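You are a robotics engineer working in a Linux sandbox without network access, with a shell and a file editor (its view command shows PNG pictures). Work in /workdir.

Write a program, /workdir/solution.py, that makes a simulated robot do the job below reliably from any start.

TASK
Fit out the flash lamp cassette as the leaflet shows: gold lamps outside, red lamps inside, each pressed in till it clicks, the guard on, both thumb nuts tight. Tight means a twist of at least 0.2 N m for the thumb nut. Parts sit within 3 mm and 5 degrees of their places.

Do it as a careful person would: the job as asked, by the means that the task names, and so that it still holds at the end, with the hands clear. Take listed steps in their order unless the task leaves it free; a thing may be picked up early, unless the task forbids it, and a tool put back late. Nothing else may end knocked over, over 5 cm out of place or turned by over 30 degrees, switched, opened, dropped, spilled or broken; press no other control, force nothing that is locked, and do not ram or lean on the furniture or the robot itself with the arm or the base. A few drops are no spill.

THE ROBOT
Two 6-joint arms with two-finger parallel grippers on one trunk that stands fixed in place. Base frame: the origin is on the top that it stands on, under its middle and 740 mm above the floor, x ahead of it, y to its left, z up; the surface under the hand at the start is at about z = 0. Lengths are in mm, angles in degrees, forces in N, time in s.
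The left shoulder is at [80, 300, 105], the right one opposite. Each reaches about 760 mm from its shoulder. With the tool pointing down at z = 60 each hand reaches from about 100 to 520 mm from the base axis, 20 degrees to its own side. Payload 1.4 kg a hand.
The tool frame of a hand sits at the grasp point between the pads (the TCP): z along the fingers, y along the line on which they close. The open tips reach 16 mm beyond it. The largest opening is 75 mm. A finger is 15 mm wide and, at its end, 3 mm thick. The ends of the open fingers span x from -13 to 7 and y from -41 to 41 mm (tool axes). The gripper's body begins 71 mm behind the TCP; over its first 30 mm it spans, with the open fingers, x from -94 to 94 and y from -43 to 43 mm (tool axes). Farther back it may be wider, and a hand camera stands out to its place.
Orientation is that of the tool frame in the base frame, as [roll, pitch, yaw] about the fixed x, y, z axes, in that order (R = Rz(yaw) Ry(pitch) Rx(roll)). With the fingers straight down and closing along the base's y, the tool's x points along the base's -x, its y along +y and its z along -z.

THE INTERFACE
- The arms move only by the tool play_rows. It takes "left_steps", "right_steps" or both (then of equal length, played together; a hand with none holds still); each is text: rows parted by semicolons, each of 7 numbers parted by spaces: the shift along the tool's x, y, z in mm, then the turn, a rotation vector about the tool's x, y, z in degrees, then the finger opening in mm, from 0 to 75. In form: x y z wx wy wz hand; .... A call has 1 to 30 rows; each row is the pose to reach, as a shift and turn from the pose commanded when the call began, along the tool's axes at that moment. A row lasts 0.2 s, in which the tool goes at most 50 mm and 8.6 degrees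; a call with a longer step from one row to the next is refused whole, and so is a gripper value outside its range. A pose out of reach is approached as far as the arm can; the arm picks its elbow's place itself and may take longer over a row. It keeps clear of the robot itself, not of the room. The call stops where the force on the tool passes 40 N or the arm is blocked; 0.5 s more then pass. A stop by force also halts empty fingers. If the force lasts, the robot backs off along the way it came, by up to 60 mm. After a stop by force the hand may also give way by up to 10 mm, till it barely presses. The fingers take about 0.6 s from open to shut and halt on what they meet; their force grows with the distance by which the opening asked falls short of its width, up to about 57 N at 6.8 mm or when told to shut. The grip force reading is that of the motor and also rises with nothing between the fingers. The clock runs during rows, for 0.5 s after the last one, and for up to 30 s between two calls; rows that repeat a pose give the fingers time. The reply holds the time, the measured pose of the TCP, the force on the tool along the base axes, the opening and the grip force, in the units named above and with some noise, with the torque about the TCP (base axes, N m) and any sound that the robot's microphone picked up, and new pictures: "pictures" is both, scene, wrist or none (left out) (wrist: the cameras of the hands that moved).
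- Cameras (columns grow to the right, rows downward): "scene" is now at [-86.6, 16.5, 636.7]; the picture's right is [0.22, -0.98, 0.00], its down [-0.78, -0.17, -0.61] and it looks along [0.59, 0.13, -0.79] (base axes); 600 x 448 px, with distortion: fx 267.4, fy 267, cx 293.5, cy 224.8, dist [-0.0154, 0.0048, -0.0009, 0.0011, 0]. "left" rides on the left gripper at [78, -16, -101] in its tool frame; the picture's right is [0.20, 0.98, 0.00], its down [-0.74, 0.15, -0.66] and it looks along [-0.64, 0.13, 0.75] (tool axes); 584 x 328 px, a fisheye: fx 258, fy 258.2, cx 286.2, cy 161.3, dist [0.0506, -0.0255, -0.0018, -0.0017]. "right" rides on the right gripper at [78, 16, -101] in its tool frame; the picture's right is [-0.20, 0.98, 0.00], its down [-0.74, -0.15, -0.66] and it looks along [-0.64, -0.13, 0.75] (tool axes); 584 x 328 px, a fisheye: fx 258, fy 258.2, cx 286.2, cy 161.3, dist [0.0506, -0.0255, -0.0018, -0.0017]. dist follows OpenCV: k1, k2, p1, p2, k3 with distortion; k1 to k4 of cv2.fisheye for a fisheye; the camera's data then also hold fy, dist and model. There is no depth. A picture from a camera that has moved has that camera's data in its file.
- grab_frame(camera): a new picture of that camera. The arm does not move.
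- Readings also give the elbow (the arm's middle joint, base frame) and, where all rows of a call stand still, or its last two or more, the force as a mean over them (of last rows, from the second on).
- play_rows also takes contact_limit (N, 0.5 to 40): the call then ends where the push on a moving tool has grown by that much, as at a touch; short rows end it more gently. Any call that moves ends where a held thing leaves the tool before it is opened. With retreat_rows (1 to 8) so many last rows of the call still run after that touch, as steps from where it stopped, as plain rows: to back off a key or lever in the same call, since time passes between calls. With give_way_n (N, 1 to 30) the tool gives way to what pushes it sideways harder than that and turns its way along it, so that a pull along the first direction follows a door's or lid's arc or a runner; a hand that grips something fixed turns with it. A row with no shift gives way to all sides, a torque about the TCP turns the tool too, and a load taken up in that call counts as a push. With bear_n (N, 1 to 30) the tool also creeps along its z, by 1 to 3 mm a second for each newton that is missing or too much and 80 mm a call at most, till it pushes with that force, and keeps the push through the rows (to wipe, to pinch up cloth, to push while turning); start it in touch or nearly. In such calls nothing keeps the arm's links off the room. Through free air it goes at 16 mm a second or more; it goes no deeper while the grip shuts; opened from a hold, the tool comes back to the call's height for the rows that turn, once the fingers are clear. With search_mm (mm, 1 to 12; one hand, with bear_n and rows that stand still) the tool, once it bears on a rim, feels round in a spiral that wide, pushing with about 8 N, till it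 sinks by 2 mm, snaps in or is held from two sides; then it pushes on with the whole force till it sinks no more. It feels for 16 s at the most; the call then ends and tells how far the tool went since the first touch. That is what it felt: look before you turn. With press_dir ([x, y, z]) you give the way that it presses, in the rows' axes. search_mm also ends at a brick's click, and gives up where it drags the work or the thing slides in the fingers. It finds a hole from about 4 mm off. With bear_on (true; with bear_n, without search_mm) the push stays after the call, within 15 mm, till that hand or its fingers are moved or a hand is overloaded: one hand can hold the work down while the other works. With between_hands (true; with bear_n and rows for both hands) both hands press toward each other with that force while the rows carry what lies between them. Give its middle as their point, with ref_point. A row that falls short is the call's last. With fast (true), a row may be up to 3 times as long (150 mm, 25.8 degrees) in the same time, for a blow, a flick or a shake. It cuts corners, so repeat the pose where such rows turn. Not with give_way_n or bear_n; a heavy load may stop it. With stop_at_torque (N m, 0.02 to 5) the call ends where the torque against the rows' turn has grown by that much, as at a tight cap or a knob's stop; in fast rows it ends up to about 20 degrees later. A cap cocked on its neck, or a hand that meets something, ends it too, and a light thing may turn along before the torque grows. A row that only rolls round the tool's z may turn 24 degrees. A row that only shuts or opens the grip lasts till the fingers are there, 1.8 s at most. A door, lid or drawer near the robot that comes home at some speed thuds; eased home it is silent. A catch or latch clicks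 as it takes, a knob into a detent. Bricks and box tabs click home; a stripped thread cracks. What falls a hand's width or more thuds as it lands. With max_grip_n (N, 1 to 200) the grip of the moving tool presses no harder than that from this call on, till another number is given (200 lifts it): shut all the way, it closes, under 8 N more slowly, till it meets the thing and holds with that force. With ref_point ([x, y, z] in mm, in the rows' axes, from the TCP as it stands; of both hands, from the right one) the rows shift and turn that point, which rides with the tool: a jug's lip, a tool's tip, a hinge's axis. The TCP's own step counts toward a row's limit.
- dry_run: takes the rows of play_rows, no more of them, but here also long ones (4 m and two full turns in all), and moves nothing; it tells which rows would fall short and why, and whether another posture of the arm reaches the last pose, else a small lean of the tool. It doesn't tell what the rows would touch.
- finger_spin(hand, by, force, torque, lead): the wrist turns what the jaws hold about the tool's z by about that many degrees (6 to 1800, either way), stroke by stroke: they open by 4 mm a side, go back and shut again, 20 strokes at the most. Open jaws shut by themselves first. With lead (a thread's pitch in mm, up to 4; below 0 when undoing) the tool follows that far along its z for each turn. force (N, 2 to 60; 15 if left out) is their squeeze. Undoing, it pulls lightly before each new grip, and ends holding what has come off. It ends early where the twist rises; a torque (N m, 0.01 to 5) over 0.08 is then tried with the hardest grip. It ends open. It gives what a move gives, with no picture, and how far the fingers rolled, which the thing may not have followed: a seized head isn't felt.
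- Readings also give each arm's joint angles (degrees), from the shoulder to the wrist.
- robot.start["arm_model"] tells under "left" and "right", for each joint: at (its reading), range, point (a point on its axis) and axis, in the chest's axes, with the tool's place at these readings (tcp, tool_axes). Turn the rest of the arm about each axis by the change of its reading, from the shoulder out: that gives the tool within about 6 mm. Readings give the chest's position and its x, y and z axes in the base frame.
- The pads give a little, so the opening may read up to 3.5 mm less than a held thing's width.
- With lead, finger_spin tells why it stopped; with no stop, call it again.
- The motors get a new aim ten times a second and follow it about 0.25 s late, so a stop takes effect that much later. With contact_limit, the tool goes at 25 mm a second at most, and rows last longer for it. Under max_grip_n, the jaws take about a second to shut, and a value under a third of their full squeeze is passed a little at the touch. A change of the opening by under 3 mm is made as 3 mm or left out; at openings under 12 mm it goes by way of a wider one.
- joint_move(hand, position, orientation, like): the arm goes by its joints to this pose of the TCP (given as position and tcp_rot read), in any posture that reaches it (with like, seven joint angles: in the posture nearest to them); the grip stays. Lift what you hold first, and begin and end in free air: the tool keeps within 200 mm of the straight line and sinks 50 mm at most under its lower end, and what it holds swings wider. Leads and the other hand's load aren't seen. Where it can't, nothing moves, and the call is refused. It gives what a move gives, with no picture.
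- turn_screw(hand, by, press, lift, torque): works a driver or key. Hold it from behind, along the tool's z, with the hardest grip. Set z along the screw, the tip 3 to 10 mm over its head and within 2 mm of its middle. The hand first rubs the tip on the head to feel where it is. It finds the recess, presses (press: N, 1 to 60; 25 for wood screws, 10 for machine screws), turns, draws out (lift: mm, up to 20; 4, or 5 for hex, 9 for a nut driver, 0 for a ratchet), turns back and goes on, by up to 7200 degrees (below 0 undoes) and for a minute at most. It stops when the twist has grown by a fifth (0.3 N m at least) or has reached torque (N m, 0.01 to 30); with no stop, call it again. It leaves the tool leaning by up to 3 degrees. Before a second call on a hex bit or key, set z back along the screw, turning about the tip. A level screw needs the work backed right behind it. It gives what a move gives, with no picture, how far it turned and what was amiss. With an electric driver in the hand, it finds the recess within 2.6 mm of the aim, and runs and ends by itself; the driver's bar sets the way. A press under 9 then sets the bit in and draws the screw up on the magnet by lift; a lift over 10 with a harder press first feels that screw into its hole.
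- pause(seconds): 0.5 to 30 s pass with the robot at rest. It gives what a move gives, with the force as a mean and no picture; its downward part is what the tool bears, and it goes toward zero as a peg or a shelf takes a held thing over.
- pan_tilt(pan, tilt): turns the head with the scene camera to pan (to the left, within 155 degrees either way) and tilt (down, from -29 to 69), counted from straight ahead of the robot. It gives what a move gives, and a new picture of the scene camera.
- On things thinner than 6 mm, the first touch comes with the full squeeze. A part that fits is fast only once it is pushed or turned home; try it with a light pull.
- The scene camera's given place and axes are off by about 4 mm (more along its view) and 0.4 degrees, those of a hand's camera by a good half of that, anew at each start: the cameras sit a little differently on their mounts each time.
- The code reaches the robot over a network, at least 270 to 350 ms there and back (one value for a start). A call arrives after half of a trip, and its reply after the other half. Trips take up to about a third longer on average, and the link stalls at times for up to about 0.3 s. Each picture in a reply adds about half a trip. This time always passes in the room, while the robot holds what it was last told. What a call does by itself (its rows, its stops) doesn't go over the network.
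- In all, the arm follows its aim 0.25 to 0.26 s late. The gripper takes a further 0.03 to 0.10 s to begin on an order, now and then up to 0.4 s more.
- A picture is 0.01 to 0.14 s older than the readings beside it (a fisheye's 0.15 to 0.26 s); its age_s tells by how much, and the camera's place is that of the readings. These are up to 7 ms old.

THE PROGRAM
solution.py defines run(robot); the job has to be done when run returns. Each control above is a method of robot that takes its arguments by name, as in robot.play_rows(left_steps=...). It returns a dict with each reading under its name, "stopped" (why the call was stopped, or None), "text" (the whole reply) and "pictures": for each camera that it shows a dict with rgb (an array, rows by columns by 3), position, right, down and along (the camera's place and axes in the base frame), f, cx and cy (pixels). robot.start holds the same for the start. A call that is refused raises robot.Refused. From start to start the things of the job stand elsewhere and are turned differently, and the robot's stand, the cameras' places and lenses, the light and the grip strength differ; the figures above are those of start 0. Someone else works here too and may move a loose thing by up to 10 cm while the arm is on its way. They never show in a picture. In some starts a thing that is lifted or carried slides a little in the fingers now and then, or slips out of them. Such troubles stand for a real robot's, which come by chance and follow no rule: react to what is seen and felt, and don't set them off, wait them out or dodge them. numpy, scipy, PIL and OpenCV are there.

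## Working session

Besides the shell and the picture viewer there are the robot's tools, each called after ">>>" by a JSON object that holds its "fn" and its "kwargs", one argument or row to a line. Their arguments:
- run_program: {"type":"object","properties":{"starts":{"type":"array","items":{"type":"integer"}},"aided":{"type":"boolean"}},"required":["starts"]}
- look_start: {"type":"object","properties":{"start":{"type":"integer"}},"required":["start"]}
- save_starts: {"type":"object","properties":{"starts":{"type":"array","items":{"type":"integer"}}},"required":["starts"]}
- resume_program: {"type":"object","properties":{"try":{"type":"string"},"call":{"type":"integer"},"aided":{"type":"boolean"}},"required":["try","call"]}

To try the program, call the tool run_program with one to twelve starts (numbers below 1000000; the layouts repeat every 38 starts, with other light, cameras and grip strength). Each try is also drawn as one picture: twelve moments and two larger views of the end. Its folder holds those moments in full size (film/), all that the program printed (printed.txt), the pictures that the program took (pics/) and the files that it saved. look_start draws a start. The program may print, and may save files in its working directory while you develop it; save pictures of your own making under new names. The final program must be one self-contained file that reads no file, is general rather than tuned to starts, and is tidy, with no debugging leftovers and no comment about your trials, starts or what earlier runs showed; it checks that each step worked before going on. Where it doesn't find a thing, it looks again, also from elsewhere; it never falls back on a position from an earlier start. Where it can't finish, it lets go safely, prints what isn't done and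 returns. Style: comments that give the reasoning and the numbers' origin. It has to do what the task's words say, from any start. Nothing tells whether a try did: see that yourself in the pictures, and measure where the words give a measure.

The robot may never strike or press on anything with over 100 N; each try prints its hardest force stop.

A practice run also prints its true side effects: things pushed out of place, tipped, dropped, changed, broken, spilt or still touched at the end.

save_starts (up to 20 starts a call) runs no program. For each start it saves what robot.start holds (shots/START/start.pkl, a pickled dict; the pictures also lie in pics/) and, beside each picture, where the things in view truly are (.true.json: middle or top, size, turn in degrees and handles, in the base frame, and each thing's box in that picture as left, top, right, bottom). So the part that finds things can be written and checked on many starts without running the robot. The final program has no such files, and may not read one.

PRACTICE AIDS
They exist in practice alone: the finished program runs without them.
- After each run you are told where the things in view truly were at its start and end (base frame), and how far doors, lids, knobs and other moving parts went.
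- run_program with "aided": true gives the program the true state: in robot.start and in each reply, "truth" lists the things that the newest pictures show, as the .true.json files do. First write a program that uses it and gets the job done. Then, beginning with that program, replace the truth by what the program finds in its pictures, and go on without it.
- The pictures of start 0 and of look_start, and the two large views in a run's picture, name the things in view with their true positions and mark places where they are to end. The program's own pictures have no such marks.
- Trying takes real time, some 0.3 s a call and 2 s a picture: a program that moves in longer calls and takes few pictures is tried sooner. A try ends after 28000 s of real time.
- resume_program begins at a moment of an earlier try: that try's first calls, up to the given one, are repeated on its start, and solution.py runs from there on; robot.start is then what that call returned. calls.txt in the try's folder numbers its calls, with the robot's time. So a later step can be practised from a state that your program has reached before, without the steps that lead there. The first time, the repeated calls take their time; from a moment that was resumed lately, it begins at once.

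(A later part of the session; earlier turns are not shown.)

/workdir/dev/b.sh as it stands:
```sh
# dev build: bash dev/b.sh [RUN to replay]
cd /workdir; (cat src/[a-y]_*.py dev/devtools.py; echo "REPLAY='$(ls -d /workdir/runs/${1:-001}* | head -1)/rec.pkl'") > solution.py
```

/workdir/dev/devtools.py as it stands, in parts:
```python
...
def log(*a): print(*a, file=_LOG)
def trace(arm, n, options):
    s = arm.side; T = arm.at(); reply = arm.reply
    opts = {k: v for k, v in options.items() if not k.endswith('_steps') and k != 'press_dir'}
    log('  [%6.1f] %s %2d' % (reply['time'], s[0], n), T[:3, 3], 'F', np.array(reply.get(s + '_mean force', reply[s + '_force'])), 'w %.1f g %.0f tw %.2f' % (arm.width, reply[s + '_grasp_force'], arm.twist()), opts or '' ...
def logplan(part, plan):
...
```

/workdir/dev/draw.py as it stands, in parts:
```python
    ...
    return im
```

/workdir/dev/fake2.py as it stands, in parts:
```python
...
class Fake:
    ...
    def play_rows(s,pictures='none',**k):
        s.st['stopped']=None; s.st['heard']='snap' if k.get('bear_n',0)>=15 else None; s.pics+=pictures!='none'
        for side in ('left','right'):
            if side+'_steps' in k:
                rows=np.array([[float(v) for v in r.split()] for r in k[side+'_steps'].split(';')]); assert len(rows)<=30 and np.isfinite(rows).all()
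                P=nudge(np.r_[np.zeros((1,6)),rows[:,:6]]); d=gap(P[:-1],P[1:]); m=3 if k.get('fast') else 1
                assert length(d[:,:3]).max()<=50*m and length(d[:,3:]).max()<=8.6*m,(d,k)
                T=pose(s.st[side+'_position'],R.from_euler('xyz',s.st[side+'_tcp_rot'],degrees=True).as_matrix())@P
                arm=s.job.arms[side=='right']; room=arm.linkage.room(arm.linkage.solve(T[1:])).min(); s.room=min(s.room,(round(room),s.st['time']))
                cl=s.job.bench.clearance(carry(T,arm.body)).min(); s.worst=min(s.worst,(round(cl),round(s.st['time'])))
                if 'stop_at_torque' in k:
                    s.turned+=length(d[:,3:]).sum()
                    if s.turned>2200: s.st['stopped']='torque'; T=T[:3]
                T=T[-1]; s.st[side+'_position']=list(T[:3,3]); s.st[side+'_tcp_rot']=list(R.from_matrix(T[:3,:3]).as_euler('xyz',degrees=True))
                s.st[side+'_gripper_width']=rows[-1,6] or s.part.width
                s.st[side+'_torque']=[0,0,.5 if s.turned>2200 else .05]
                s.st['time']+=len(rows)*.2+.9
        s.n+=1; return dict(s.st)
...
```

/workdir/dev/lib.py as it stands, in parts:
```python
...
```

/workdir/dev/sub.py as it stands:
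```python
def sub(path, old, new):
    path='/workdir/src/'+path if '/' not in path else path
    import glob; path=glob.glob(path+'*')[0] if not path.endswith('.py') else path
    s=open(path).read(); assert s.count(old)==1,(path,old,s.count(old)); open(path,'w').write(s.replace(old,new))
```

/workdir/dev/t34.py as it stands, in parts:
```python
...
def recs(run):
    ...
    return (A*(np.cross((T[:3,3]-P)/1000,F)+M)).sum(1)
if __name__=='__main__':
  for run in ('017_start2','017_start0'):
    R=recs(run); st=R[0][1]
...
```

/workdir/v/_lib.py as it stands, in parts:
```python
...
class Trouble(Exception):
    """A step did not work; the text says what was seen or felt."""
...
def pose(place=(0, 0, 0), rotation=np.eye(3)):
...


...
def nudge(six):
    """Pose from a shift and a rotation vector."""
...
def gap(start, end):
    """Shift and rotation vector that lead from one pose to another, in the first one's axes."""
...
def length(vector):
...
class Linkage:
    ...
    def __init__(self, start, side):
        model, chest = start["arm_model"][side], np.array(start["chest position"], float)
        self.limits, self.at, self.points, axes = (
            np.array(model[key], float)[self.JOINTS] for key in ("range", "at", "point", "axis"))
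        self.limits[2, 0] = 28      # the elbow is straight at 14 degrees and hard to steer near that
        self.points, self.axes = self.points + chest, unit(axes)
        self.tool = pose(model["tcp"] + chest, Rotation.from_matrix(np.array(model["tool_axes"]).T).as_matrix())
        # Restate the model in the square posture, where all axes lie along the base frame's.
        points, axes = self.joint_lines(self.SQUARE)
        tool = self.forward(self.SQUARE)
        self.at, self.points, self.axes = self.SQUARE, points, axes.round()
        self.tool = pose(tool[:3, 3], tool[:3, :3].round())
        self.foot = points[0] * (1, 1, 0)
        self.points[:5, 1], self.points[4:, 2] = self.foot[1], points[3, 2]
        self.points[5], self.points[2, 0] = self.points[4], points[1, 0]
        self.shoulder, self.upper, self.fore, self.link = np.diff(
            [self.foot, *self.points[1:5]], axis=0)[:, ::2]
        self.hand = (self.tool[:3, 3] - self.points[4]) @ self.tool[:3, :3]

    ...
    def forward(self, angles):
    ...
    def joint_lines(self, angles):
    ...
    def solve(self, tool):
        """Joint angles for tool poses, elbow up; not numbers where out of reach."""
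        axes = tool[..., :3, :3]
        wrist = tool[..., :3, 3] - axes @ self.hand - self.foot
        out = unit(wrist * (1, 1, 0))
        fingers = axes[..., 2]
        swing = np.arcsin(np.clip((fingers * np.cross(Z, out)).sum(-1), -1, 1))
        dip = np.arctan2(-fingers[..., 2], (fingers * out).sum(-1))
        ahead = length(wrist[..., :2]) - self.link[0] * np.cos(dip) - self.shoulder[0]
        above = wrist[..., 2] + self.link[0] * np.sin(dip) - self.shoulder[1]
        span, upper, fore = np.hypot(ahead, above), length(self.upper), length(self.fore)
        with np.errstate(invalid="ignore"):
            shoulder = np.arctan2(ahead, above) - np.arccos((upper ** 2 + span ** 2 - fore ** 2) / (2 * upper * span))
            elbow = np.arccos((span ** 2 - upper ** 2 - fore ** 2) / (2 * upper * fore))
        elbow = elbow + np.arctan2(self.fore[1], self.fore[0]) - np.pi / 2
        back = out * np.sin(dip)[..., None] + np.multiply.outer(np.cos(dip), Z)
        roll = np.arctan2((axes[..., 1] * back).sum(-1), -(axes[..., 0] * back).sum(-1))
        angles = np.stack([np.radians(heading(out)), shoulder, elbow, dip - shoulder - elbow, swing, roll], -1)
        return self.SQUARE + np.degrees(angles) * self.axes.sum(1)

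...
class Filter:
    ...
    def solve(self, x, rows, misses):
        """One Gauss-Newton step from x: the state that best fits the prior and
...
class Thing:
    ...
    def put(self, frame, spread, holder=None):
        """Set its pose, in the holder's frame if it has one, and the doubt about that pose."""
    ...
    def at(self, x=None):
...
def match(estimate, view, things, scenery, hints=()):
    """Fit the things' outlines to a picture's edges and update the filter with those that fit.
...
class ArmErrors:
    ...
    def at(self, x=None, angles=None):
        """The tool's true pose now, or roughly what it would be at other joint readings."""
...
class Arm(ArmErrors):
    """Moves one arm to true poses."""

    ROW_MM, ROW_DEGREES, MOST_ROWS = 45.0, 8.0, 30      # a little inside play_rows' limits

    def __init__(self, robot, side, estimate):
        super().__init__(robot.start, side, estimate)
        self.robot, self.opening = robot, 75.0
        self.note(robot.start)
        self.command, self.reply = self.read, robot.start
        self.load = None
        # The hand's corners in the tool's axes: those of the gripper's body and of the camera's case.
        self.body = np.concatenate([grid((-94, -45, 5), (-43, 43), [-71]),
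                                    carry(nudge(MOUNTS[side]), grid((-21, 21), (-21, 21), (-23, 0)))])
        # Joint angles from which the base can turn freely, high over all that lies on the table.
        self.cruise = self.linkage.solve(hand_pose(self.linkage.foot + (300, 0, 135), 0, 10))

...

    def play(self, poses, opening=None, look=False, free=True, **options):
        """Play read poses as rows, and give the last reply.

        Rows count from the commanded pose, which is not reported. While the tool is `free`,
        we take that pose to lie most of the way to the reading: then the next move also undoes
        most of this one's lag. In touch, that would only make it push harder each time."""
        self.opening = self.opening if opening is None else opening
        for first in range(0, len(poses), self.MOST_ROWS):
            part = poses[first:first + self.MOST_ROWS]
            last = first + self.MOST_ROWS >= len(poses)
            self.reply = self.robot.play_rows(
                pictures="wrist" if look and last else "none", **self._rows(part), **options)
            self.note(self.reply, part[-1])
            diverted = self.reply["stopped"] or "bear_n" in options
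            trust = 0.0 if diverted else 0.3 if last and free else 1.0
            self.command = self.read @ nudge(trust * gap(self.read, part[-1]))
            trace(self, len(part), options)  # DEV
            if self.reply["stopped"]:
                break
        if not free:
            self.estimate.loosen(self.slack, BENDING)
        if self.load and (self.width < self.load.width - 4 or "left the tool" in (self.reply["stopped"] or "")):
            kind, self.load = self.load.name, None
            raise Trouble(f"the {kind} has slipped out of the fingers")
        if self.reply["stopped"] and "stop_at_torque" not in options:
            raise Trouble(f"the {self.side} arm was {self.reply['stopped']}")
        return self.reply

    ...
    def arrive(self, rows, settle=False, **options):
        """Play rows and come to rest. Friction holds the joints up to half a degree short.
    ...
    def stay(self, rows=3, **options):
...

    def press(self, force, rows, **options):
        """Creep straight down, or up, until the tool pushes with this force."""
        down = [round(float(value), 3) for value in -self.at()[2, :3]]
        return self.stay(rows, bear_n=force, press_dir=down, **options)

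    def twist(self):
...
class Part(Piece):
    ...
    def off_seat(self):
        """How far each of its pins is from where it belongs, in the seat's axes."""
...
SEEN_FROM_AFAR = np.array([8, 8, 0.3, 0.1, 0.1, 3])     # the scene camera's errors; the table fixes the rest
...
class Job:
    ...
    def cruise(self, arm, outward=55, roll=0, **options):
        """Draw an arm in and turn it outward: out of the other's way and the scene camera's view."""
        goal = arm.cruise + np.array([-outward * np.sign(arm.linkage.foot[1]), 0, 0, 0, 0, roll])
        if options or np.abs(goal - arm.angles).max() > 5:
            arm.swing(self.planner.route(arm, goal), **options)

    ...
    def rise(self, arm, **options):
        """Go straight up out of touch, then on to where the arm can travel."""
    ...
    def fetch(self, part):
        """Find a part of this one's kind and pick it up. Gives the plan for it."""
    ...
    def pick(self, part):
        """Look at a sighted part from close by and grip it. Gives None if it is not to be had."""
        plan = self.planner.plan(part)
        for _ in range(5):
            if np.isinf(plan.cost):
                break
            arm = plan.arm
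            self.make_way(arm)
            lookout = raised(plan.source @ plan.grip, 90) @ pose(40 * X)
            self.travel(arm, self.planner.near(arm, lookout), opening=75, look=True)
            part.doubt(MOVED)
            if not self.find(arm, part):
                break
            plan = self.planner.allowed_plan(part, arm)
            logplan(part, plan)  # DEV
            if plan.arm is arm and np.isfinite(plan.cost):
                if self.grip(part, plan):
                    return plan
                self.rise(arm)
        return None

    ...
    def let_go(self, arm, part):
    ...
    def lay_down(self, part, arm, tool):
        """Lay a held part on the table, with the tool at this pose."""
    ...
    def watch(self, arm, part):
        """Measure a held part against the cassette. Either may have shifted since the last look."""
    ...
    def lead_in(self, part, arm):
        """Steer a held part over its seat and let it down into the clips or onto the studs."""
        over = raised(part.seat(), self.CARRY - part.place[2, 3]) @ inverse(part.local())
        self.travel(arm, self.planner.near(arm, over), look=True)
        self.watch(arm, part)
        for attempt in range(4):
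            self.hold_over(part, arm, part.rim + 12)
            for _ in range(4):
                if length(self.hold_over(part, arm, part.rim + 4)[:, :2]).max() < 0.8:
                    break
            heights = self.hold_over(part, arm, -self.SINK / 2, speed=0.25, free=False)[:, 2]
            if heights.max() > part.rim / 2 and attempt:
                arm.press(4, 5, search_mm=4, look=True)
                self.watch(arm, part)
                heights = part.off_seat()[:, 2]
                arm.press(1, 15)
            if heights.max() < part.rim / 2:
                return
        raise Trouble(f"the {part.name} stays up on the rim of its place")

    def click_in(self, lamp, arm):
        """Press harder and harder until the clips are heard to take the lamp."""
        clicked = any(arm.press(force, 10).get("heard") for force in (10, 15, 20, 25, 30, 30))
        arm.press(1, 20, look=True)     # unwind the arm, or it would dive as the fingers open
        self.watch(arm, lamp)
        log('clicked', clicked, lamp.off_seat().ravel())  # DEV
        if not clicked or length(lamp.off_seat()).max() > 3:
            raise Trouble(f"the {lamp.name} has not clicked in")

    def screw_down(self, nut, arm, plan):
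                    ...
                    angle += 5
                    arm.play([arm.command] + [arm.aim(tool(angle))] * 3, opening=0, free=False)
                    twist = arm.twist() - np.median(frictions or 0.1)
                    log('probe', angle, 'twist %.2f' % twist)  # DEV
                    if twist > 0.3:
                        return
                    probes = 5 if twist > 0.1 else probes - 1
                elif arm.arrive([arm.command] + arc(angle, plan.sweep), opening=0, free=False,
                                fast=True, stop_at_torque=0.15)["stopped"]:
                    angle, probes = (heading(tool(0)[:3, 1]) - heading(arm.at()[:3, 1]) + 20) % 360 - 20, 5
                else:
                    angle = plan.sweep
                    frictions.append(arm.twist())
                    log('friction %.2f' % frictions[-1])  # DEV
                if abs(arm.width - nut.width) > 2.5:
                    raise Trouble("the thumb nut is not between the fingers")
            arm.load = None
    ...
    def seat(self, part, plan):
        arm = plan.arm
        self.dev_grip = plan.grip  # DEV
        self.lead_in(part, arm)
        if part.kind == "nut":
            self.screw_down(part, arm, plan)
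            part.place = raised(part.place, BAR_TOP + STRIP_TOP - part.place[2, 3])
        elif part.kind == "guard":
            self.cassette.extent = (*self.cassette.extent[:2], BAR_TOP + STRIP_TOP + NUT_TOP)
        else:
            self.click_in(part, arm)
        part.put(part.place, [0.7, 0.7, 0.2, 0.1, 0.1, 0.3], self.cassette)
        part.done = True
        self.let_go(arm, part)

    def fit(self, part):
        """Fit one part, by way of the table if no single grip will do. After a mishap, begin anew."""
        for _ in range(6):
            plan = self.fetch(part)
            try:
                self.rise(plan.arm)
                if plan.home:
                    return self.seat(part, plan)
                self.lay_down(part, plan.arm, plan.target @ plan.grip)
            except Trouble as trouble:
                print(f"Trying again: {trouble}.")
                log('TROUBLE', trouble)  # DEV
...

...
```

```bash
cd /workdir && grep -n -A32 'clicked' runs/017_start2/log.txt | cut -c1-200 | head -50; python3 - <<'E'
exec(open('/workdir/dev/t34.py').read().split("if __name__")[0])
R=recs('017_start2')
import re,collections
c=collections.Counter()
for rec in R[1:]:
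    t=rec[1].get('text','')
    for l in t.split('\n'):
        if not re.match(r'(time|left_|right_|chest|head|picture)',l): c[re.sub(r'[-\d.]+','#',l)[:260]]+=1
for k,v in c.most_common(): print(v,k)
print(R[5][1].keys())
E
```

```text
112:clicked True [ 0.  -0.1  0.7  0.   0.1  2.2]
113-  [ 164.4] r  3 [422.   23.8  26.1] F [-4.3 -3.6  4.5] w 30.0 g 1 tw 0.05   
114-  [ 166.0] r  4 [423.3  25.3  27.9] F [-1.  -0.8 -0.6] w 30.0 g 0 tw 0.00   
115-  [ 167.8] r  5 [424.5  26.7  83.2] F [ 1.7  1.3 -1.1] w 30.0 g 0 tw -0.01   
116-DONE red lamp
117-  [ 170.3] r  8 [232.6 -48.2 134.4] F [1.4 1.3 1.2] w 30.0 g 0 tw 0.03   
118-stock: cassette 0.42 [429.  68.] leaflet 0.83 [612. 178.]
119-   gold 0.74 486,-227 gold 0.71 348,-209 guard 0.84 312,493 guard 0.64 336,499 nut 0.98 258,172 nut 0.98 312,268 red 1.00 195,-128
120-  [ 177.2] l 22 [332.3  77.6 112.4] F [-0.5 -0.3 -0.3] w 74.7 g 0 tw 0.04   
121-find red [np.float64(0.96)]
122-  pic 027 find red 0.79/94 | red true [ 189 -125    9]/91/0 err [ 3.3 -3.1  0. ]
123-PLAN red left home cost 0.0 {'_pitch': 10.0, '_roll': 0.0, '_back': 42.0} [ 192.3 -128.1] -> [459.   71.2] 0.0
124-  [ 179.0] l 18 [350.2  67.7  97.4] F [-1.3  0.6 -1.1] w 30.3 g 0 tw 0.02   
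125-  pic 028 see red 0.82/99 | red true [ 189 -125    9]/91/0 err [ 2.6 -3.5  0. ]
126-  [ 180.3] l 19 [350.4  67.8  97.2] F [-1.4  0.9  0. ] w 30.3 g 0 tw -0.00   
127-  [ 181.9] l  3 [350.2  67.5  97.2] F [-1.3  1.1 -0.8] w 0.0 g 38 tw 0.01   
128-  [ 183.7] l  3 [351.1  67.2  97.7] F [-1.9  1.6 -1.3] w 30.0 g 0 tw -0.00   
129-  [ 187.1] l 15 [415.8 267.1 208.3] F [-2.2 -0.3 -2.8] w 30.0 g 0 tw 0.02   
130-  [ 188.9] l  5 [427.6 333.4 231.4] F [-3.7 -0.8 -5. ] w 30.0 g 0 tw -0.02   
131-  [ 191.5] l 15 [336.6  58.5 159.9] F [-4.   2.5 -3. ] w 74.7 g 0 tw 0.04   
132-find red [np.float64(0.92)]
133-  pic 029 find red 0.89/91 | red true [ 189 -125    9]/91/0 err [ 4.1 -3.   0. ]
134-PLAN red left home cost 0.0 {'_pitch': 10.0, '_roll': 0.0, '_back': 42.0} [ 193.1 -128. ] -> [459.1  71.3] 0.0
135-  [ 193.4] l 18 [353.7  38.6 145.7] F [-0.4 -0.6  1.1] w 30.0 g 0 tw 0.02   
136-  pic 030 see red 0.86/79 | red true [ 189 -125    9]/91/0 err [ 3.8 -2.9  0. ]
137-  [ 194.6] l 19 [353.7  38.6 145.7] F [ 0.6  0.4 -0.3] w 30.0 g 0 tw -0.02   
138-  [ 196.2] l  3 [353.8  38.6 143.8] F [ 2.5 -2.2  1.6] w 0.0 g 42 tw -0.01   
139-  [ 198.0] l  3 [353.8  39.1 143.7] F [-0.9  0.8 -1.2] w 30.0 g 0 tw 0.00   
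140-  [ 200.0] l 15 [399.2 104.8 206.2] F [ 3.  -2.4  0.7] w 30.0 g 0 tw 0.01   
141-  [ 201.6] l  4 [398.3 133.1 214.6] F [ 3.2 -1.6  2.6] w 30.0 g 0 tw 0.02   
142-  [ 203.2] l 10 [341.9  53.6 175. ] F [ 3.  -1.5  1.1] w 75.1 g 0 tw 0.02   
143-find red [np.float64(0.81)]
144-  pic 031 find red 0.95/75 | red true [ 189 -125    9]/91/0 err [ 5.8 -2.7  0.1]
--
212:clicked True [ 0.9 -0.4  0.2  0.9 -0.1  3.7]
213:TROUBLE the red lamp has not clicked in
214-  [ 312.5] r  5 [460.3  26.7  33.4] F [-8.7 -6.2 -2.7] w 11.1 g 54 tw -0.01   
215-  [ 314.4] r  5 [461.1  26.8  35.8] F [ -8.   -5.4 -13.8] w 10.7 g 54 tw -0.03   
216-  [ 320.6] r 27 [ 513.9 -242.8   74.7] F [-12.8  -0.8 -13.4] w 10.7 g 54 tw -0.05   
217-  [ 322.4] r  5 [ 528.1 -250.8   47.1] F [-12.2   0.5  -8.1] w 10.7 g 54 tw -0.05   
218-  [ 324.2] r  5 [ 528.1 -250.7   45.6] F [-4.   4.1  7.2] w 10.7 g 54 tw -0.25   
219-  [ 325.8] r  3 [ 541.6 -261.2   40.6] F [-6.4  2.1  2.5] w 30.3 g 3 tw -0.10   
220-  [ 327.9] r  6 [ 572.2 -270.    97.1] F [2.9 0.5 0.5] w 30.0 g 0 tw 0.08   
221-  [ 329.5] r  4 [ 583.3 -272.5  107.8] F [ 0.8  0.3 -0.2] w 30.0 g 0 tw -0.00   
222-  [ 334.1] r 19 [236.1 -49.9 129.6] F [1.8 1.9 1.3] w 30.0 g 0 tw -0.00   
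223-stock: cassette 0.18 [ 582. -274.] leaflet 1.00 [612. 198.]
224-   gold 0.67 345,-215 guard 0.84 312,493 guard 0.61 336,499 nut 0.98 312,268 nut 0.98 258,172 nut 0.84 390,514 red 1.00 195,-128
225-  [ 341.3] l 22 [333.1  74.3 110.5] F [ 1.1 -1.1  1.3] w 75.1 g 0 tw 0.06   
226-find red [np.float64(0.96)]
227-  pic 047 find red 0.85/95 | red true [ 189 -125    9]/91/0 err [ 2.7 -3.3  0. ]
115 left joints allow a turn about the tool's z of: [#, #]
62 right joints allow a turn about the tool's z of: [#, #]
43 left hand out of reach, approached as far as the arm can: row # (row #: the arm would meet the other arm; short by # mm and # degrees)
13 left hand out of reach, approached as far as the arm can: row # (row #: joint # at its end (# is at the shoulder); short by # mm and # degrees)
2 heard: snap
2 right hand out of reach, approached as far as the arm can: row # (row #: the arm would meet the robot's body; short by # mm and # degrees)
dict_keys(['stopped', 'text', 'time', 'left_position', 'left_tcp_rot', 'left_force', 'left_mean force', 'left_torque', 'left_gripper_width', 'left_grasp_force', 'left_joint angles', 'left_elbow', 'right_position', 'right_tcp_rot', 'right_force', 'right_mean force', 'right_torque', 'right_gripper_width', 'right_grasp_force', 'right_joint angles', 'right_elbow', "left joints allow a turn about the tool's z of", 'chest position', 'chest axes', 'head pan, tilt', 'truth', 'pictures'])
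```

```bash
cd /workdir && python3 - <<'E'
exec(open('/workdir/dev/t34.py').read().split("if __name__")[0])
R=recs('017_start2')
import re
n=0
for rec in R[1:]:
    t=rec[1].get('text','')
    for l in t.split('\n'):
        if 'out of reach' in l and ('right hand' in l or n<3): 
            n+=1; print(rec[1]['time'],l[:400], rec[1]['right_position'],rec[1]['right_joint angles'])
E
sed -n 60,112p runs/017_start2/log.txt | cut -c1-190
```

```text
49.7 left hand out of reach, approached as far as the arm can: row 16 (row 16: the arm would meet the other arm; short by 44.0 mm and 8.0 degrees) [232.5, -53.5, 134.1] [55.0, 6.7, 0.0, 94.5, 68.8, 89.9, -0.3]
51.6 left hand out of reach, approached as far as the arm can: row 4 (row 4: the arm would meet the other arm; short by 39.0 mm and 6.0 degrees) [232.5, -53.5, 134.1] [55.0, 6.7, 0.0, 94.5, 68.8, 89.9, -0.3]
52.8 left hand out of reach, approached as far as the arm can: row 1 (row 1: the arm would meet the other arm; short by 11.0 mm and 1.0 degrees) [232.4, -53.5, 134.1] [55.0, 6.7, 0.0, 94.5, 68.8, 89.9, -0.3]
241.3 right hand out of reach, approached as far as the arm can: row 7 (row 7: the arm would meet the robot's body; short by 32.0 mm and 6.0 degrees) [34.7, -0.7, 134.1] [95.2, 6.5, 0.0, 94.8, 68.6, 90.7, 0.2]
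415.0 right hand out of reach, approached as far as the arm can: row 7 (row 7: the arm would meet the robot's body; short by 30.0 mm and 6.0 degrees) [35.4, -2.3, 133.4] [95.5, 5.8, 0.0, 95.6, 68.2, 91.4, -0.2]
find red [np.float64(0.73)]
  pic 014 find red 0.94/64 | red true [ 189 -125    9]/91/0 err [ 3. -9.  0.]
PLAN red left home cost 0.0 {'_pitch': 10.0, '_roll': 0.0, '_back': 42.0} [ 192. -134.] -> [419.8  70.6] 0.0
  [  91.0] l 19 [352.7  -6.4 161.4] F [ 4.3 -3.9  3.1] w 30.0 g 0 tw 0.03   
  pic 015 see red 0.93/69 | red true [ 189 -125    9]/91/0 err [ 1.4 -8.2 -0. ]
  [  92.3] l 19 [354.2  -6.3 160.4] F [2.1 0.  2.1] w 30.0 g 0 tw 0.05   
  [  93.9] l  3 [352.9  -7.3 159.4] F [-0.5  1.1 -0.2] w 0.0 g 41 tw -0.04   
  [  95.7] l  3 [355.5  -6.5 159.5] F [ 1.3 -0.1  1.4] w 30.0 g 0 tw 0.05   
  [  97.7] l 15 [412.7  44.6 231.9] F [-5.2  3.2 -7.3] w 30.0 g 0 tw -0.09   
  [  99.3] l  4 [413.4  73.2 239.3] F [ 1.8 -1.8  1.7] w 30.0 g 0 tw 0.03   
  [ 100.9] l 10 [355.3  19.1 198.5] F [-4.4  5.6 -5.3] w 74.7 g 0 tw -0.01   
find red [np.float64(0.61)]
  pic 016 find red 0.85/55 | red true [ 189 -125    9]/91/0 err [ 3.1 -8.1 -0. ]
PLAN red left home cost 0.0 {'_pitch': 10.0, '_roll': 0.0, '_back': 42.0} [ 192.1 -133.1] -> [420.2  70.7] 0.0
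  [ 103.0] l 18 [358.3 -24.9 167.5] F [3.  1.6 2.6] w 30.0 g 0 tw 0.05   
  pic 017 see red 0.86/63 | red true [ 189 -125    9]/91/0 err [ 0.6 -9.   0. ]
  [ 104.2] l 19 [359.3 -24.5 167.2] F [3.1 1.  2.6] w 30.0 g 0 tw 0.02   
  [ 105.8] l  3 [353.8 -27.5 162.5] F [0.6 0.5 0.5] w 0.0 g 41 tw 0.00   
  [ 107.6] l  3 [361.7 -23.8 162.6] F [ 1.3  2.5 -0.3] w 29.6 g 0 tw 0.03   
  [ 109.6] l 15 [416.9  11.6 229.7] F [-5.7  5.1 -9.6] w 30.0 g 0 tw -0.14   
  [ 111.2] l  4 [416.4  38.4 240.2] F [ 4.4 -3.3  5. ] w 30.0 g 0 tw -0.06   
  [ 115.7] l 18 [217.1 542.6 141. ] F [2.1 2.6 1.4] w 30.0 g 0 tw -0.02   
  [ 118.7] r 11 [ 401.8 -323.2   97.8] F [-0.4  0.4  0.2] w 75.1 g 0 tw -0.03   
find red [np.float64(0.91)]
  pic 018 find red 0.95/125 | red true [ 391 -221    9]/-87/0 err [ 3.5  1.9 -0. ]
PLAN red right home cost 0.0 {'_pitch': 15.0, '_roll': 0.0, '_back': 42.0} [ 394.5 -219.1] -> [420.7  70.9] 0.0
  [ 122.4] r 13 [ 397.7 -266.1   41.8] F [-0.5 -0.8 -0.2] w 30.3 g 0 tw 0.01   
  pic 019 see red 0.89/159 | red true [ 391 -221    9]/-87/0 err [3.6 2.6 0. ]
  [ 126.0] r 13 [ 399.2 -264.3   15.8] F [-1.9 -0.2  0.5] w 30.3 g 0 tw 0.02   
  [ 127.6] r  3 [ 398.9 -264.3   15.7] F [-1.1 -0.   1.1] w 10.7 g 54 tw -0.03   
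  pic 020 see red 0.90/89 | red true [ 391 -221    9]/-87/0 err [ 4.5  3.  -1. ]
  [ 129.7] r  5 [ 397.8 -263.4   36.7] F [-0.6 -0.1 -2.1] w 10.7 g 54 tw 0.00   
  [ 131.5] r  5 [ 397.1 -264.2   92.7] F [-0.3 -0.3 -2.6] w 10.7 g 54 tw 0.02   
  [ 134.3] r 10 [420.2  23.4  96.2] F [-3.9 -2.9 -1.9] w 10.7 g 54 tw 0.03   
  pic 021 see cass 0.89/196 red 1.00/25 | cass true [421  67  27]/-90/0 err [-0.1  3.6 -0.1] red true [420  67  90]/-90/3 err [0.5 1.8 1.3]
  [ 138.0] r 13 [422.3  23.9  55.2] F [ 1.5  1.7 -1. ] w 10.7 g 54 tw 0.00   
  pic 022 see cass 0.78/370 red 0.97/29 | cass true [421  67  27]/-90/0 err [-0.   3.5 -0.1] red true [421  68  46]/-91/2 err [0.2 2.3 2. ]
over 26.0 [-0.2 -0.2 24.6 -0.2 -0.2 23.6] in hand [-0.2  0.3  0.2 -1.4  0.8  0.3]
  [ 141.5] r 12 [421.4  24.1  48.3] F [ 1.8  0.8 -0.6] w 10.7 g 54 tw 0.02   
  pic 023 see cass 0.81/400 red 0.78/40 | cass true [421  67  27]/-90/0 err [ 0.1  3.5 -0.1] red true [420  69  40]/-91/2 err [0.1 2.5 1. ]
over 18.0 [ 1.   1.3 17.   1.   0.6 17.1] in hand [ 0.1  0.2  0.  -0.8  0.7  0.2]
  [ 145.1] r 12 [422.   24.4  52.8] F [-3.2 -0.3 -1.1] w 10.7 g 54 tw -0.01   
  pic 024 see cass 0.78/384 red 1.00/29 | cass true [421  67  27]/-90/0 err [ 0.   3.5 -0. ] red true [421  69  44]/-90/1 err [0.  2.1 1.5]
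over 18.0 [ 0.6 -0.2 21.5  0.6  0.2 21.6] in hand [-0.   0.3 -0.  -0.1  0.8  0.3]
  [ 148.9] r 14 [422.   22.8  34.6] F [ 0.  -0.8  1.2] w 10.7 g 54 tw 0.06   
  pic 025 see cass 0.84/548 red 0.85/40 | cass true [421  67  27]/-90/0 err [ 0.   3.6 -0.1] red true [421  67  27]/-90/1 err [ 0.2  2.7 -0. ]
over -2.0 [-0.9  0.2  3.3 -0.9 -0.5  2.8] in hand [ 0.2 -0.  -0.4 -1.6  0.7 -0. ]
  [ 152.1] r 10 [421.2  23.4  32.9] F [3.  2.3 7.8] w 10.7 g 54 tw 0.11 {'bear_n': 10}  
  [ 154.9] r 10 [420.6  23.4  31.8] F [ 1.6  0.7 13.2] w 10.7 g 54 tw 0.09 {'bear_n': 15}  
  [ 157.7] r 10 [420.   23.5  30.6] F [-1.2 -1.7 18. ] w 10.7 g 54 tw 0.16 {'bear_n': 20}  snap
  [ 162.5] r 20 [421.3  22.5  31.8] F [-6.1 -5.2  7.1] w 10.7 g 54 tw 0.17 {'bear_n': 1}  
  pic 026 see cass 0.83/569 red 0.89/35 | cass true [421  67  27]/-90/0 err [ 0.   3.6 -0.1] red true [421  67  24]/-90/0 err [0.  3.6 1.4]
clicked True [ 0.  -0.1  0.7  0.   0.1  2.2]
```

```bash
cd /workdir
python3 - <<'E'
import sys; sys.path.insert(0,'/workdir/dev')
from sub import sub
sub('g_','''    def play(self, poses, opening=None, look=False, free=True, **options):''','''    def play(self, poses, opening=None, look=False, free=True, may_stop=False, **options):''')
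sub('g_','''            diverted = self.reply["stopped"] or "bear_n" in options
            trust = 0.0 if diverted else 0.3 if last and free else 1.0
            self.command = self.read @ nudge(trust * gap(self.read, part[-1]))
            trace(self, len(part), options)  # DEV
            if self.reply["stopped"]:
                break
''','''            lag = gap(self.read, part[-1])
            short = "out of reach" in self.reply["text"] and (length(lag[:3]) > 10 or length(lag[3:]) > 4)
            mishap = self.reply["stopped"] or (free and short and "short of its goal")
            trust = 0.0 if mishap else 0.3 if last and free else 1.0
            self.command = self.read @ nudge(trust * lag)
            self.clicks += bool(self.reply.get("heard") == "snap")
            trace(self, len(part), options)  # DEV
            if mishap:
                break
''')
sub('g_','''        if self.reply["stopped"] and "stop_at_torque" not in options:
            raise Trouble(f"the {self.side} arm was {self.reply['stopped']}")
        return self.reply''','''        if mishap and not may_stop:
            raise Trouble(f"the {self.side} arm was {mishap}")
        return self.reply''')
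sub('g_','''        self.load = None
        # The hand''','''        self.load, self.clicks = None, 0
        # The hand''')
sub('g_','''    def press(self, force, rows, **options):
        """Creep straight down, or up, until the tool pushes with this force."""
        down = [round(float(value), 3) for value in -self.at()[2, :3]]
        return self.stay(rows, bear_n=force, press_dir=down, **options)
''','''    def push(self, touch, start, end, **options):
        """Go from one downward force to another. `touch` is the command that barely touches.

        Each joint is a spring, so each is wound by its share of the force. A command that only went
        deeper would bend the soft wrist and pry sideways; this one also unwinds to a known pose."""
        angles = self.linkage.solve(touch)
        points, axes = self.linkage.joint_lines(angles)
        levers = (np.cross(touch[:3, 3] - points, -Z) * axes).sum(1) / 1000
        forces = np.linspace(start, end, int(abs(end - start) / 4) + 2)[1:]
        rows = self.linkage.forward(angles + np.outer(forces, levers / self.STIFFNESS))
        return self.arrive(list(rows), free=False, **options)
''')
sub('g_','''      # a little inside play_rows' limits
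''','''      # a little inside play_rows' limits
    STIFFNESS = np.array([1.4, 1.4, 1.4, 0.17, 0.17, 0.17])     # N m per degree, from force and joint readings
''')
sub('d_','''        self.foot = points[0] * (1, 1, 0)
''','''        self.senses = self.axes.sum(1)      # the two arms count some of their joints in opposite ways
        self.foot = points[0] * (1, 1, 0)
''')
sub('d_','np.degrees(angles) * self.axes.sum(1)','np.degrees(angles) * self.senses')
sub('k_','''np.array([-outward * np.sign(arm.linkage.foot[1]), 0, 0, 0, 0, roll])''','''arm.linkage.senses * [outward * np.sign(arm.linkage.foot[1]), 0, 0, 0, 0, roll]''')
sub('k_','''            if heights.max() > part.rim / 2 and attempt:
                arm.press(4, 5, search_mm=4, look=True)
                self.watch(arm, part)
                heights = part.off_seat()[:, 2]
                arm.press(1, 15)
''','')
sub('k_','for attempt in range(4):','for _ in range(4):')
sub('k_','''        clicked = any(arm.press(force, 10).get("heard") for force in (10, 15, 20, 25, 30, 30))
        arm.press(1, 20, look=True)     # unwind the arm, or it would dive as the fingers open
        self.watch(arm, lamp)
        log('clicked', clicked, lamp.off_seat().ravel())  # DEV
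        if not clicked or length(lamp.off_seat()).max() > 3:
            raise Trouble(f"the {lamp.name} has not clicked in")
''','''        touch, force = arm.command, 0
        for harder in range(9, 37, 3):
            if arm.clicks:
                break
            if arm.push(touch, force, harder, may_stop=True)["stopped"]:
                force = 0       # a stop unwinds the arm
                break
            force = harder
        arm.push(touch, force, 0)       # or the hand would dive as the fingers open
        log('clicked', arm.clicks, 'at', force)  # DEV
        if not arm.clicks:
            raise Trouble(f"the {lamp.name} has not clicked in")
''')
sub('k_','''        self.lead_in(part, arm)
''','''        arm.clicks = 0
        self.lead_in(part, arm)
''')
sub('k_','''fast=True, stop_at_torque=0.15)["stopped"]:''','''fast=True, stop_at_torque=0.15, may_stop=True)["stopped"]:''')
sub('k_','''        for _ in range(6):
            plan = self.fetch(part)
            try:
                self.rise(plan.arm)''','''        for _ in range(6):
            plan = None
            try:
                plan = self.fetch(part)
                self.rise(plan.arm)''')
sub('k_','''        arm = plan.arm
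        if arm.load:
            self.rise(arm)
            self.lay_down(part, arm, plan.source @ plan.grip)
        else:
            part.put(plan.source, SEEN_FROM_AFAR)
            self.let_go(arm, part)
''','''        if plan is None:
            raise Trouble("fetch")
        arm = plan.arm
        if arm.load:
            self.rise(arm)
            self.lay_down(part, arm, plan.source @ plan.grip)
        else:
            part.put(plan.source, SEEN_FROM_AFAR)
            self.let_go(arm, part)
''')
sub('/workdir/dev/fake2.py',"s.st['heard']='snap' if k.get('bear_n',0)>=15 else None","s.st['heard']='snap' if k.get('left_steps',k.get('right_steps')).count(';')==2 else None")
E
grep -n 'short by\|def trace' dev/devtools.py; sed -i "s/reply\['stopped'\] or '', reply.get('heard') or '')/(reply['stopped'] or '')[:90], reply.get('heard') or '', reply['text'].partition('as far as the arm can:')[2].split('\\\\n')[0][:110])/" dev/devtools.py; grep -n 'partition' dev/devtools.py | cut -c150-; cat dev/lib.py | head -20
```

```text
8:def trace(arm, n, options):
tw %.2f' % (arm.width, reply[s + '_grasp_force'], arm.twist()), opts or '', (reply['stopped'] or '')[:90], reply.get('heard') or '', reply['text'].partition('as far as the arm can:')[2].split('\n')[0][:110])
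import glob,pickle,json,sys,time
sys.path.insert(0,'/workdir/dev')
_src=''.join(open(f).read() for f in sorted(glob.glob('/workdir/src/[a-y]_*.py')))
open('/workdir/v/_lib.py','w').write(_src)
exec(compile(_src,'/workdir/v/_lib.py','exec'))
from mont import mont
np.set_printoptions(precision=2,suppress=True,linewidth=220)
def shot(s): return pickle.load(open(f'/workdir/shots/{s}/start.pkl','rb'))
def truth(s):
    t={}
    for c in ['scene','left','right']:
        for th in json.load(open(f'/workdir/shots/{s}/pics/000_{c}.true.json'))['things']: t[(th['name'],tuple(th['centre']))]=th
    return list(t.values())
def given(p): return pose(p['position'],Rotation.from_matrix(np.array([p['right'],p['down'],p['along']]).T).as_matrix())
exec(open('/workdir/dev/draw.py').read())
```

```bash
cd /workdir && timeout 500 python3 dev/fake2.py 2 0 2>&1 | tail -5; bash dev/b.sh
```

```text
2 ok calls 200 time 631 pics 92 clear (-13, 266) room (6, 0.0) cpu 2
0 ok calls 197 time 621 pics 87 clear (8, 487) room (7, 0.0) cpu 2
ls: cannot access '/workdir/runs/001*': No such file or directory
```

>>> {"fn": "run_program", "kwargs": {
  "starts": [2,0],
  "aided": true
}}

```text
start 2: the program ran to its end; ended at 744 s after 225 calls; force stops 0; side effects: none; picture: runs/019_start2/film.png
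truly, at the start (base frame, mm): lamp cassette middle [421.0, 67.0, 27.0], turned -90.0 degrees; lamp guard middle [300.0, 484.0, 10.0], turned -74.0 degrees; quartz lamp middle [337.0, -203.0, 9.0], turned -89.0 degrees; quartz lamp middle [189.0, -125.0, 9.0], turned 91.0 degrees; quartz lamp middle [391.0, -221.0, 9.0], turned -87.0 degrees; quartz lamp middle [558.0, -302.0, 9.0], turned 112.0 degrees; quartz lamp middle [472.0, -220.0, 9.0], turned 94.0 degrees; thumb nut middle [253.0, 172.0, 9.0], turned 168.0 degrees; thumb nut middle [307.0, 264.0, 9.0], turned -12.0 degrees; leaflet middle [703.0, 189.0, 133.0], turned -92.0 degrees; terminal block middle [718.0, -450.0, 12.0], turned 91.0 degrees; parts bin middle [719.0, -460.0, 38.0], turned -86.0 degrees
truly, at the end (base frame, mm): lamp cassette middle [421.0, 67.0, 27.0], turned -90.0 degrees; lamp guard middle [420.0, 66.0, 50.0], turned -90.0 degrees; quartz lamp middle [497.0, 66.0, 24.0], turned -90.0 degrees; quartz lamp middle [421.0, 67.0, 24.0], turned 90.0 degrees; quartz lamp middle [459.0, 67.0, 24.0], turned -90.0 degrees; quartz lamp middle [383.0, 67.0, 24.0], turned -90.0 degrees; quartz lamp middle [345.0, 67.0, 24.0], turned 90.0 degrees; thumb nut middle [420.0, -58.0, 53.0], turned 13.0 degrees; thumb nut middle [421.0, 192.0, 53.0], turned 72.0 degrees
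The cassette is fitted out.

start 0: the program ran to its end; ended at 945 s after 309 calls; force stops 0; side effects: none; picture: runs/019_start0/film.png
truly, at the start (base frame, mm): lamp cassette middle [381.0, 232.0, 27.0], turned -83.0 degrees; lamp guard middle [195.0, 559.0, 10.0], turned 97.0 degrees; quartz lamp middle [164.0, -115.0, 9.0], turned -73.0 degrees; quartz lamp middle [306.0, -58.0, 9.0], turned -70.0 degrees; quartz lamp middle [397.0, -138.0, 9.0], turned -95.0 degrees; quartz lamp middle [661.0, -139.0, 9.0], turned -156.0 degrees; quartz lamp middle [460.0, -100.0, 9.0], turned -84.0 degrees; thumb nut middle [161.0, 306.0, 9.0], turned 121.0 degrees; thumb nut middle [553.0, 338.0, 9.0], turned -149.0 degrees; terminal block middle [666.0, -358.0, 12.0], turned 98.0 degrees; leaflet middle [697.0, 173.0, 133.0], turned -92.0 degrees; terminal block middle [718.0, -350.0, 12.0], turned 91.0 degrees; parts bin middle [719.0, -360.0, 38.0], turned -86.0 degrees; terminal block middle [770.0, -366.0, 12.0], turned 97.0 degrees
truly, at the end (base frame, mm): lamp cassette middle [381.0, 232.0, 27.0], turned -83.0 degrees; lamp guard middle [382.0, 231.0, 50.0], turned 97.0 degrees; quartz lamp middle [457.0, 242.0, 24.0], turned -83.0 degrees; quartz lamp middle [381.0, 232.0, 24.0], turned -83.0 degrees; quartz lamp middle [419.0, 237.0, 24.0], turned -83.0 degrees; quartz lamp middle [344.0, 228.0, 24.0], turned -83.0 degrees; quartz lamp middle [306.0, 223.0, 24.0], turned -83.0 degrees; thumb nut middle [161.0, 306.0, 9.0], turned 121.0 degrees; thumb nut middle [393.0, 152.0, 42.0], turned 10.0 degrees
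Trying again: the red lamp stays up on the rim of its place.
Trying again: the cassette is not where it was.
Trying again: the cassette is not where it was.
Trying again: the cassette is not where it was.
Trying again: the cassette is not where it was.
Trying again: the cassette is not where it was.
Trying again: the thumb nut is not between the fingers.
Trying again: no thumb nut was found within reach.
Stopped: fetch. Not fitted: thumb nut, thumb nut.
```

View /workdir/runs/019_start2/film.png

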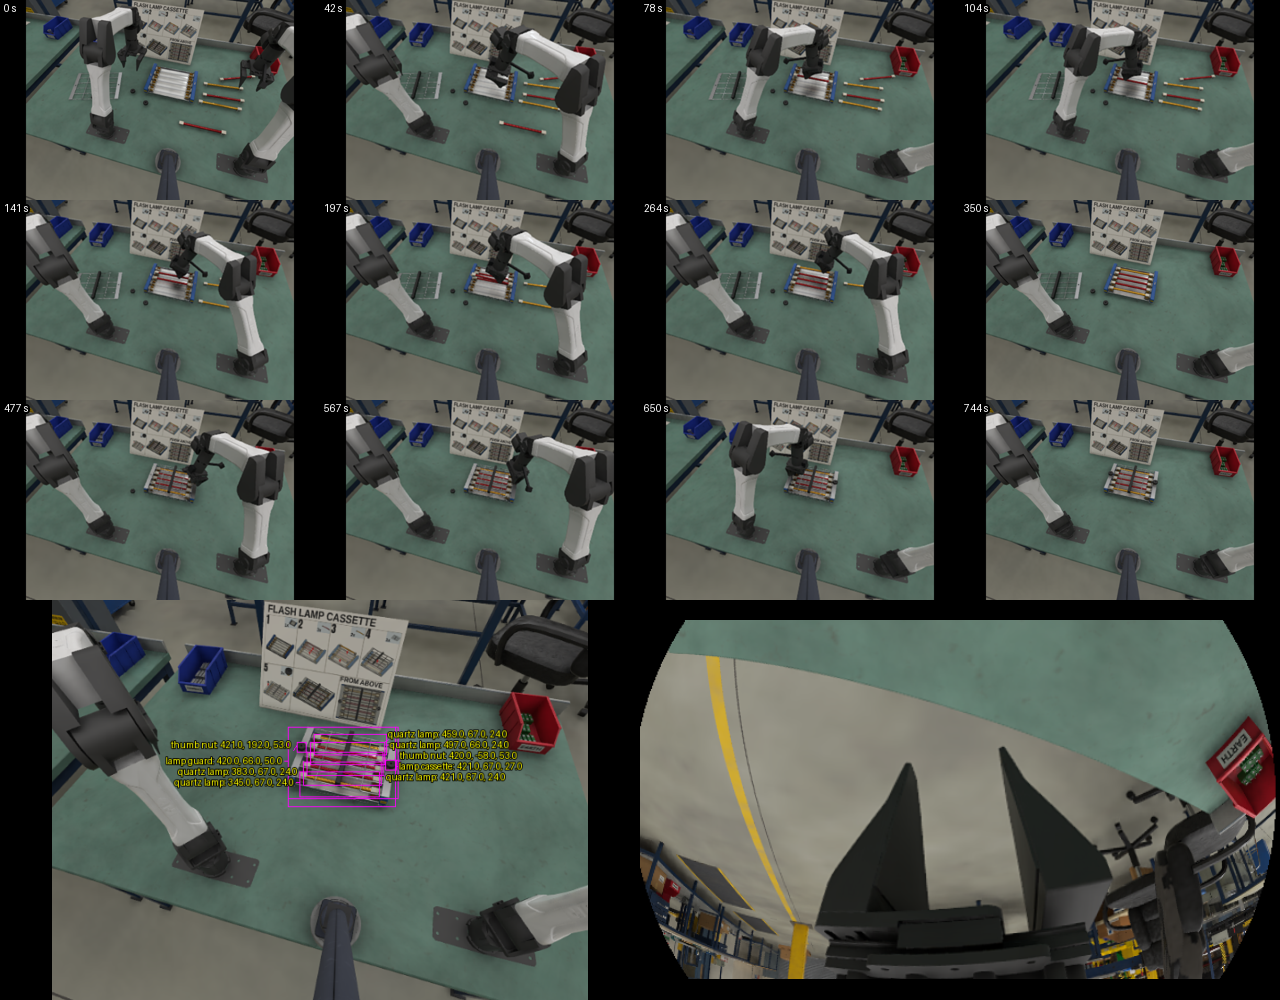

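```bash
cd /workdir; grep -E 'PLAN|clicked|DONE|TROUBLE|short by|probe|stopped' runs/019_start2/log.txt | cut -c1-170; echo; grep -E 'PLAN|clicked|DONE|TROUBLE|short by|stopped' runs/019_start0/log.txt | cut -c1-170
```

```text
PLAN red left home cost 0.0 {'_pitch': 10.0, '_roll': 0.0, '_back': 42.0} [ 176.8 -134.1] -> [412.   67.5] 0.0
clicked 1 at 18
DONE red lamp
PLAN red right home cost 0.1 {'_pitch': 20.0, '_roll': 0.0, '_back': 42.0} [ 395. -207.] -> [449.   64.9] 0.0
clicked 1 at 15
DONE red lamp
PLAN red right home cost 0.0 {'_pitch': 10.0, '_roll': 0.0, '_back': 42.0} [ 558.6 -292.3] -> [375.9  71.9] 0.0
clicked 1 at 18
DONE red lamp
PLAN gold right home cost 0.6 {'_pitch': 25.0, '_roll': -6.0, '_back': 54.0} [ 339.5 -197.9] -> [490.   76.9] 0.0
clicked 1 at 18
DONE gold lamp
PLAN gold right home cost 0.0 {'_pitch': 10.0, '_roll': 0.0, '_back': 42.0} [ 471.3 -214.3] -> [337.7  70.3] 0.0
clicked 1 at 15
DONE gold lamp
PLAN guard left home cost 2.0 {'_pitch': 6.0, '_back': 0.0} [284.8 491.5] -> [413.5  73.2] 0.0
DONE guard
PLAN nut right home cost 0.5 {'_pitch': 15.0} [244.1 176. ] -> [405.3 -53. ] 190.0
  [ 562.6] r 13 [414.6 -57.3  64.9] F [-4.  -2.   0.8] w 25.5 g 54 tw -0.16 {'fast': True, 'stop_at_torque': 0.15} stopped in row 6 (right hand): the torque grew by the a
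probe 88.51548413971557 twist 0.04
probe 93.51548413971557 twist 0.12
probe 98.51548413971557 twist 0.20
probe 103.51548413971557 twist 0.17
probe 108.51548413971557 twist 0.23
probe 113.51548413971557 twist 0.30
DONE thumb nut
PLAN nut left home cost 0.0 {'_pitch': 0.0} [295.  269.3] -> [407.3 198. ] 190.0
  [ 730.6] l 13 [405.5 197.1  64.3] F [3.1 0.2 1.4] w 25.2 g 54 tw -0.16 {'fast': True, 'stop_at_torque': 0.15} stopped in row 6 (left hand): the torque grew by the amoun
probe 85.85241978225343 twist 0.21
probe 90.85241978225343 twist 0.24
probe 95.85241978225343 twist 0.31
DONE thumb nut

PLAN red left home cost 0.0 {'_pitch': 10.0, '_roll': 0.0, '_back': 42.0} [292.3 -61.1] -> [372.5 228.4] 0.0
clicked 1 at 21
DONE red lamp
PLAN red left home cost 0.1 {'_pitch': 20.0, '_roll': 0.0, '_back': 42.0} [ 382.  -142.2] -> [410.6 231.6] 0.0
PLAN red left home cost 2.0 {'_pitch': 25.0, '_roll': 12.0, '_back': 42.0} [ 413.9 -198. ] -> [410.5 231.7] 0.0
TROUBLE the red lamp stays up on the rim of its place
PLAN red left home cost 0.9 {'_pitch': 30.0, '_roll': 6.0, '_back': 54.0} [ 413.  -198.9] -> [411.  231.5] 0.0
clicked 1 at 15
DONE red lamp
PLAN red right home cost 0.7 {'_pitch': 30.0, '_roll': -6.0, '_back': 42.0} [ 668.7 -135.5] -> [335.3 223.9] 0.0
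TROUBLE the cassette is not where it was
PLAN red right home cost 0.6 {'_pitch': 30.0, '_roll': 0.0, '_back': 42.0} [ 667.3 -136.1] -> [335.6 226.4] 0.0
clicked 1 at 18
DONE red lamp
PLAN gold left home cost 0.0 {'_pitch': 10.0, '_roll': 0.0, '_back': 42.0} [ 150.8 -121.8] -> [454.2 239.5] 0.0
TROUBLE the cassette is not where it was
PLAN gold left home cost 0.0 {'_pitch': 10.0, '_roll': 0.0, '_back': 42.0} [ 151.1 -127.2] -> [453.4 239.2] 0.0
TROUBLE the cassette is not where it was
PLAN gold left home cost 0.0 {'_pitch': 10.0, '_roll': 0.0, '_back': 42.0} [ 152.6 -131.5] -> [452.9 238.9] 0.0
TROUBLE the cassette is not where it was
PLAN gold left home cost 0.0 {'_pitch': 10.0, '_roll': 0.0, '_back': 42.0} [ 153.7 -140.8] -> [452.5 238.6] 0.0
TROUBLE the cassette is not where it was
PLAN gold left home cost 0.0 {'_pitch': 10.0, '_roll': 0.0, '_back': 42.0} [ 152.4 -143.9] -> [452.2 238.4] 0.0
clicked 1 at 9
DONE gold lamp
PLAN gold left home cost 0.2 {'_pitch': 20.0, '_roll': 6.0, '_back': 42.0} [ 448.5 -115.2] -> [294.9 218.5] 0.0
clicked 1 at 12
DONE gold lamp
PLAN guard left home cost 0.0 {'_pitch': 6.0, '_back': 0.0} [184.4 554.9] -> [369.9 225.1] 0.0
DONE guard
PLAN nut left home cost 0.1 {'_pitch': 0.0} [542.8 331.9] -> [384.5 101.5] 190.0
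TROUBLE the thumb nut is not between the fingers
PLAN nut left home cost inf {'_pitch': -20.0} [149.6 300. ] -> [384.8 101.9] 50.0
TROUBLE no thumb nut was found within reach
```

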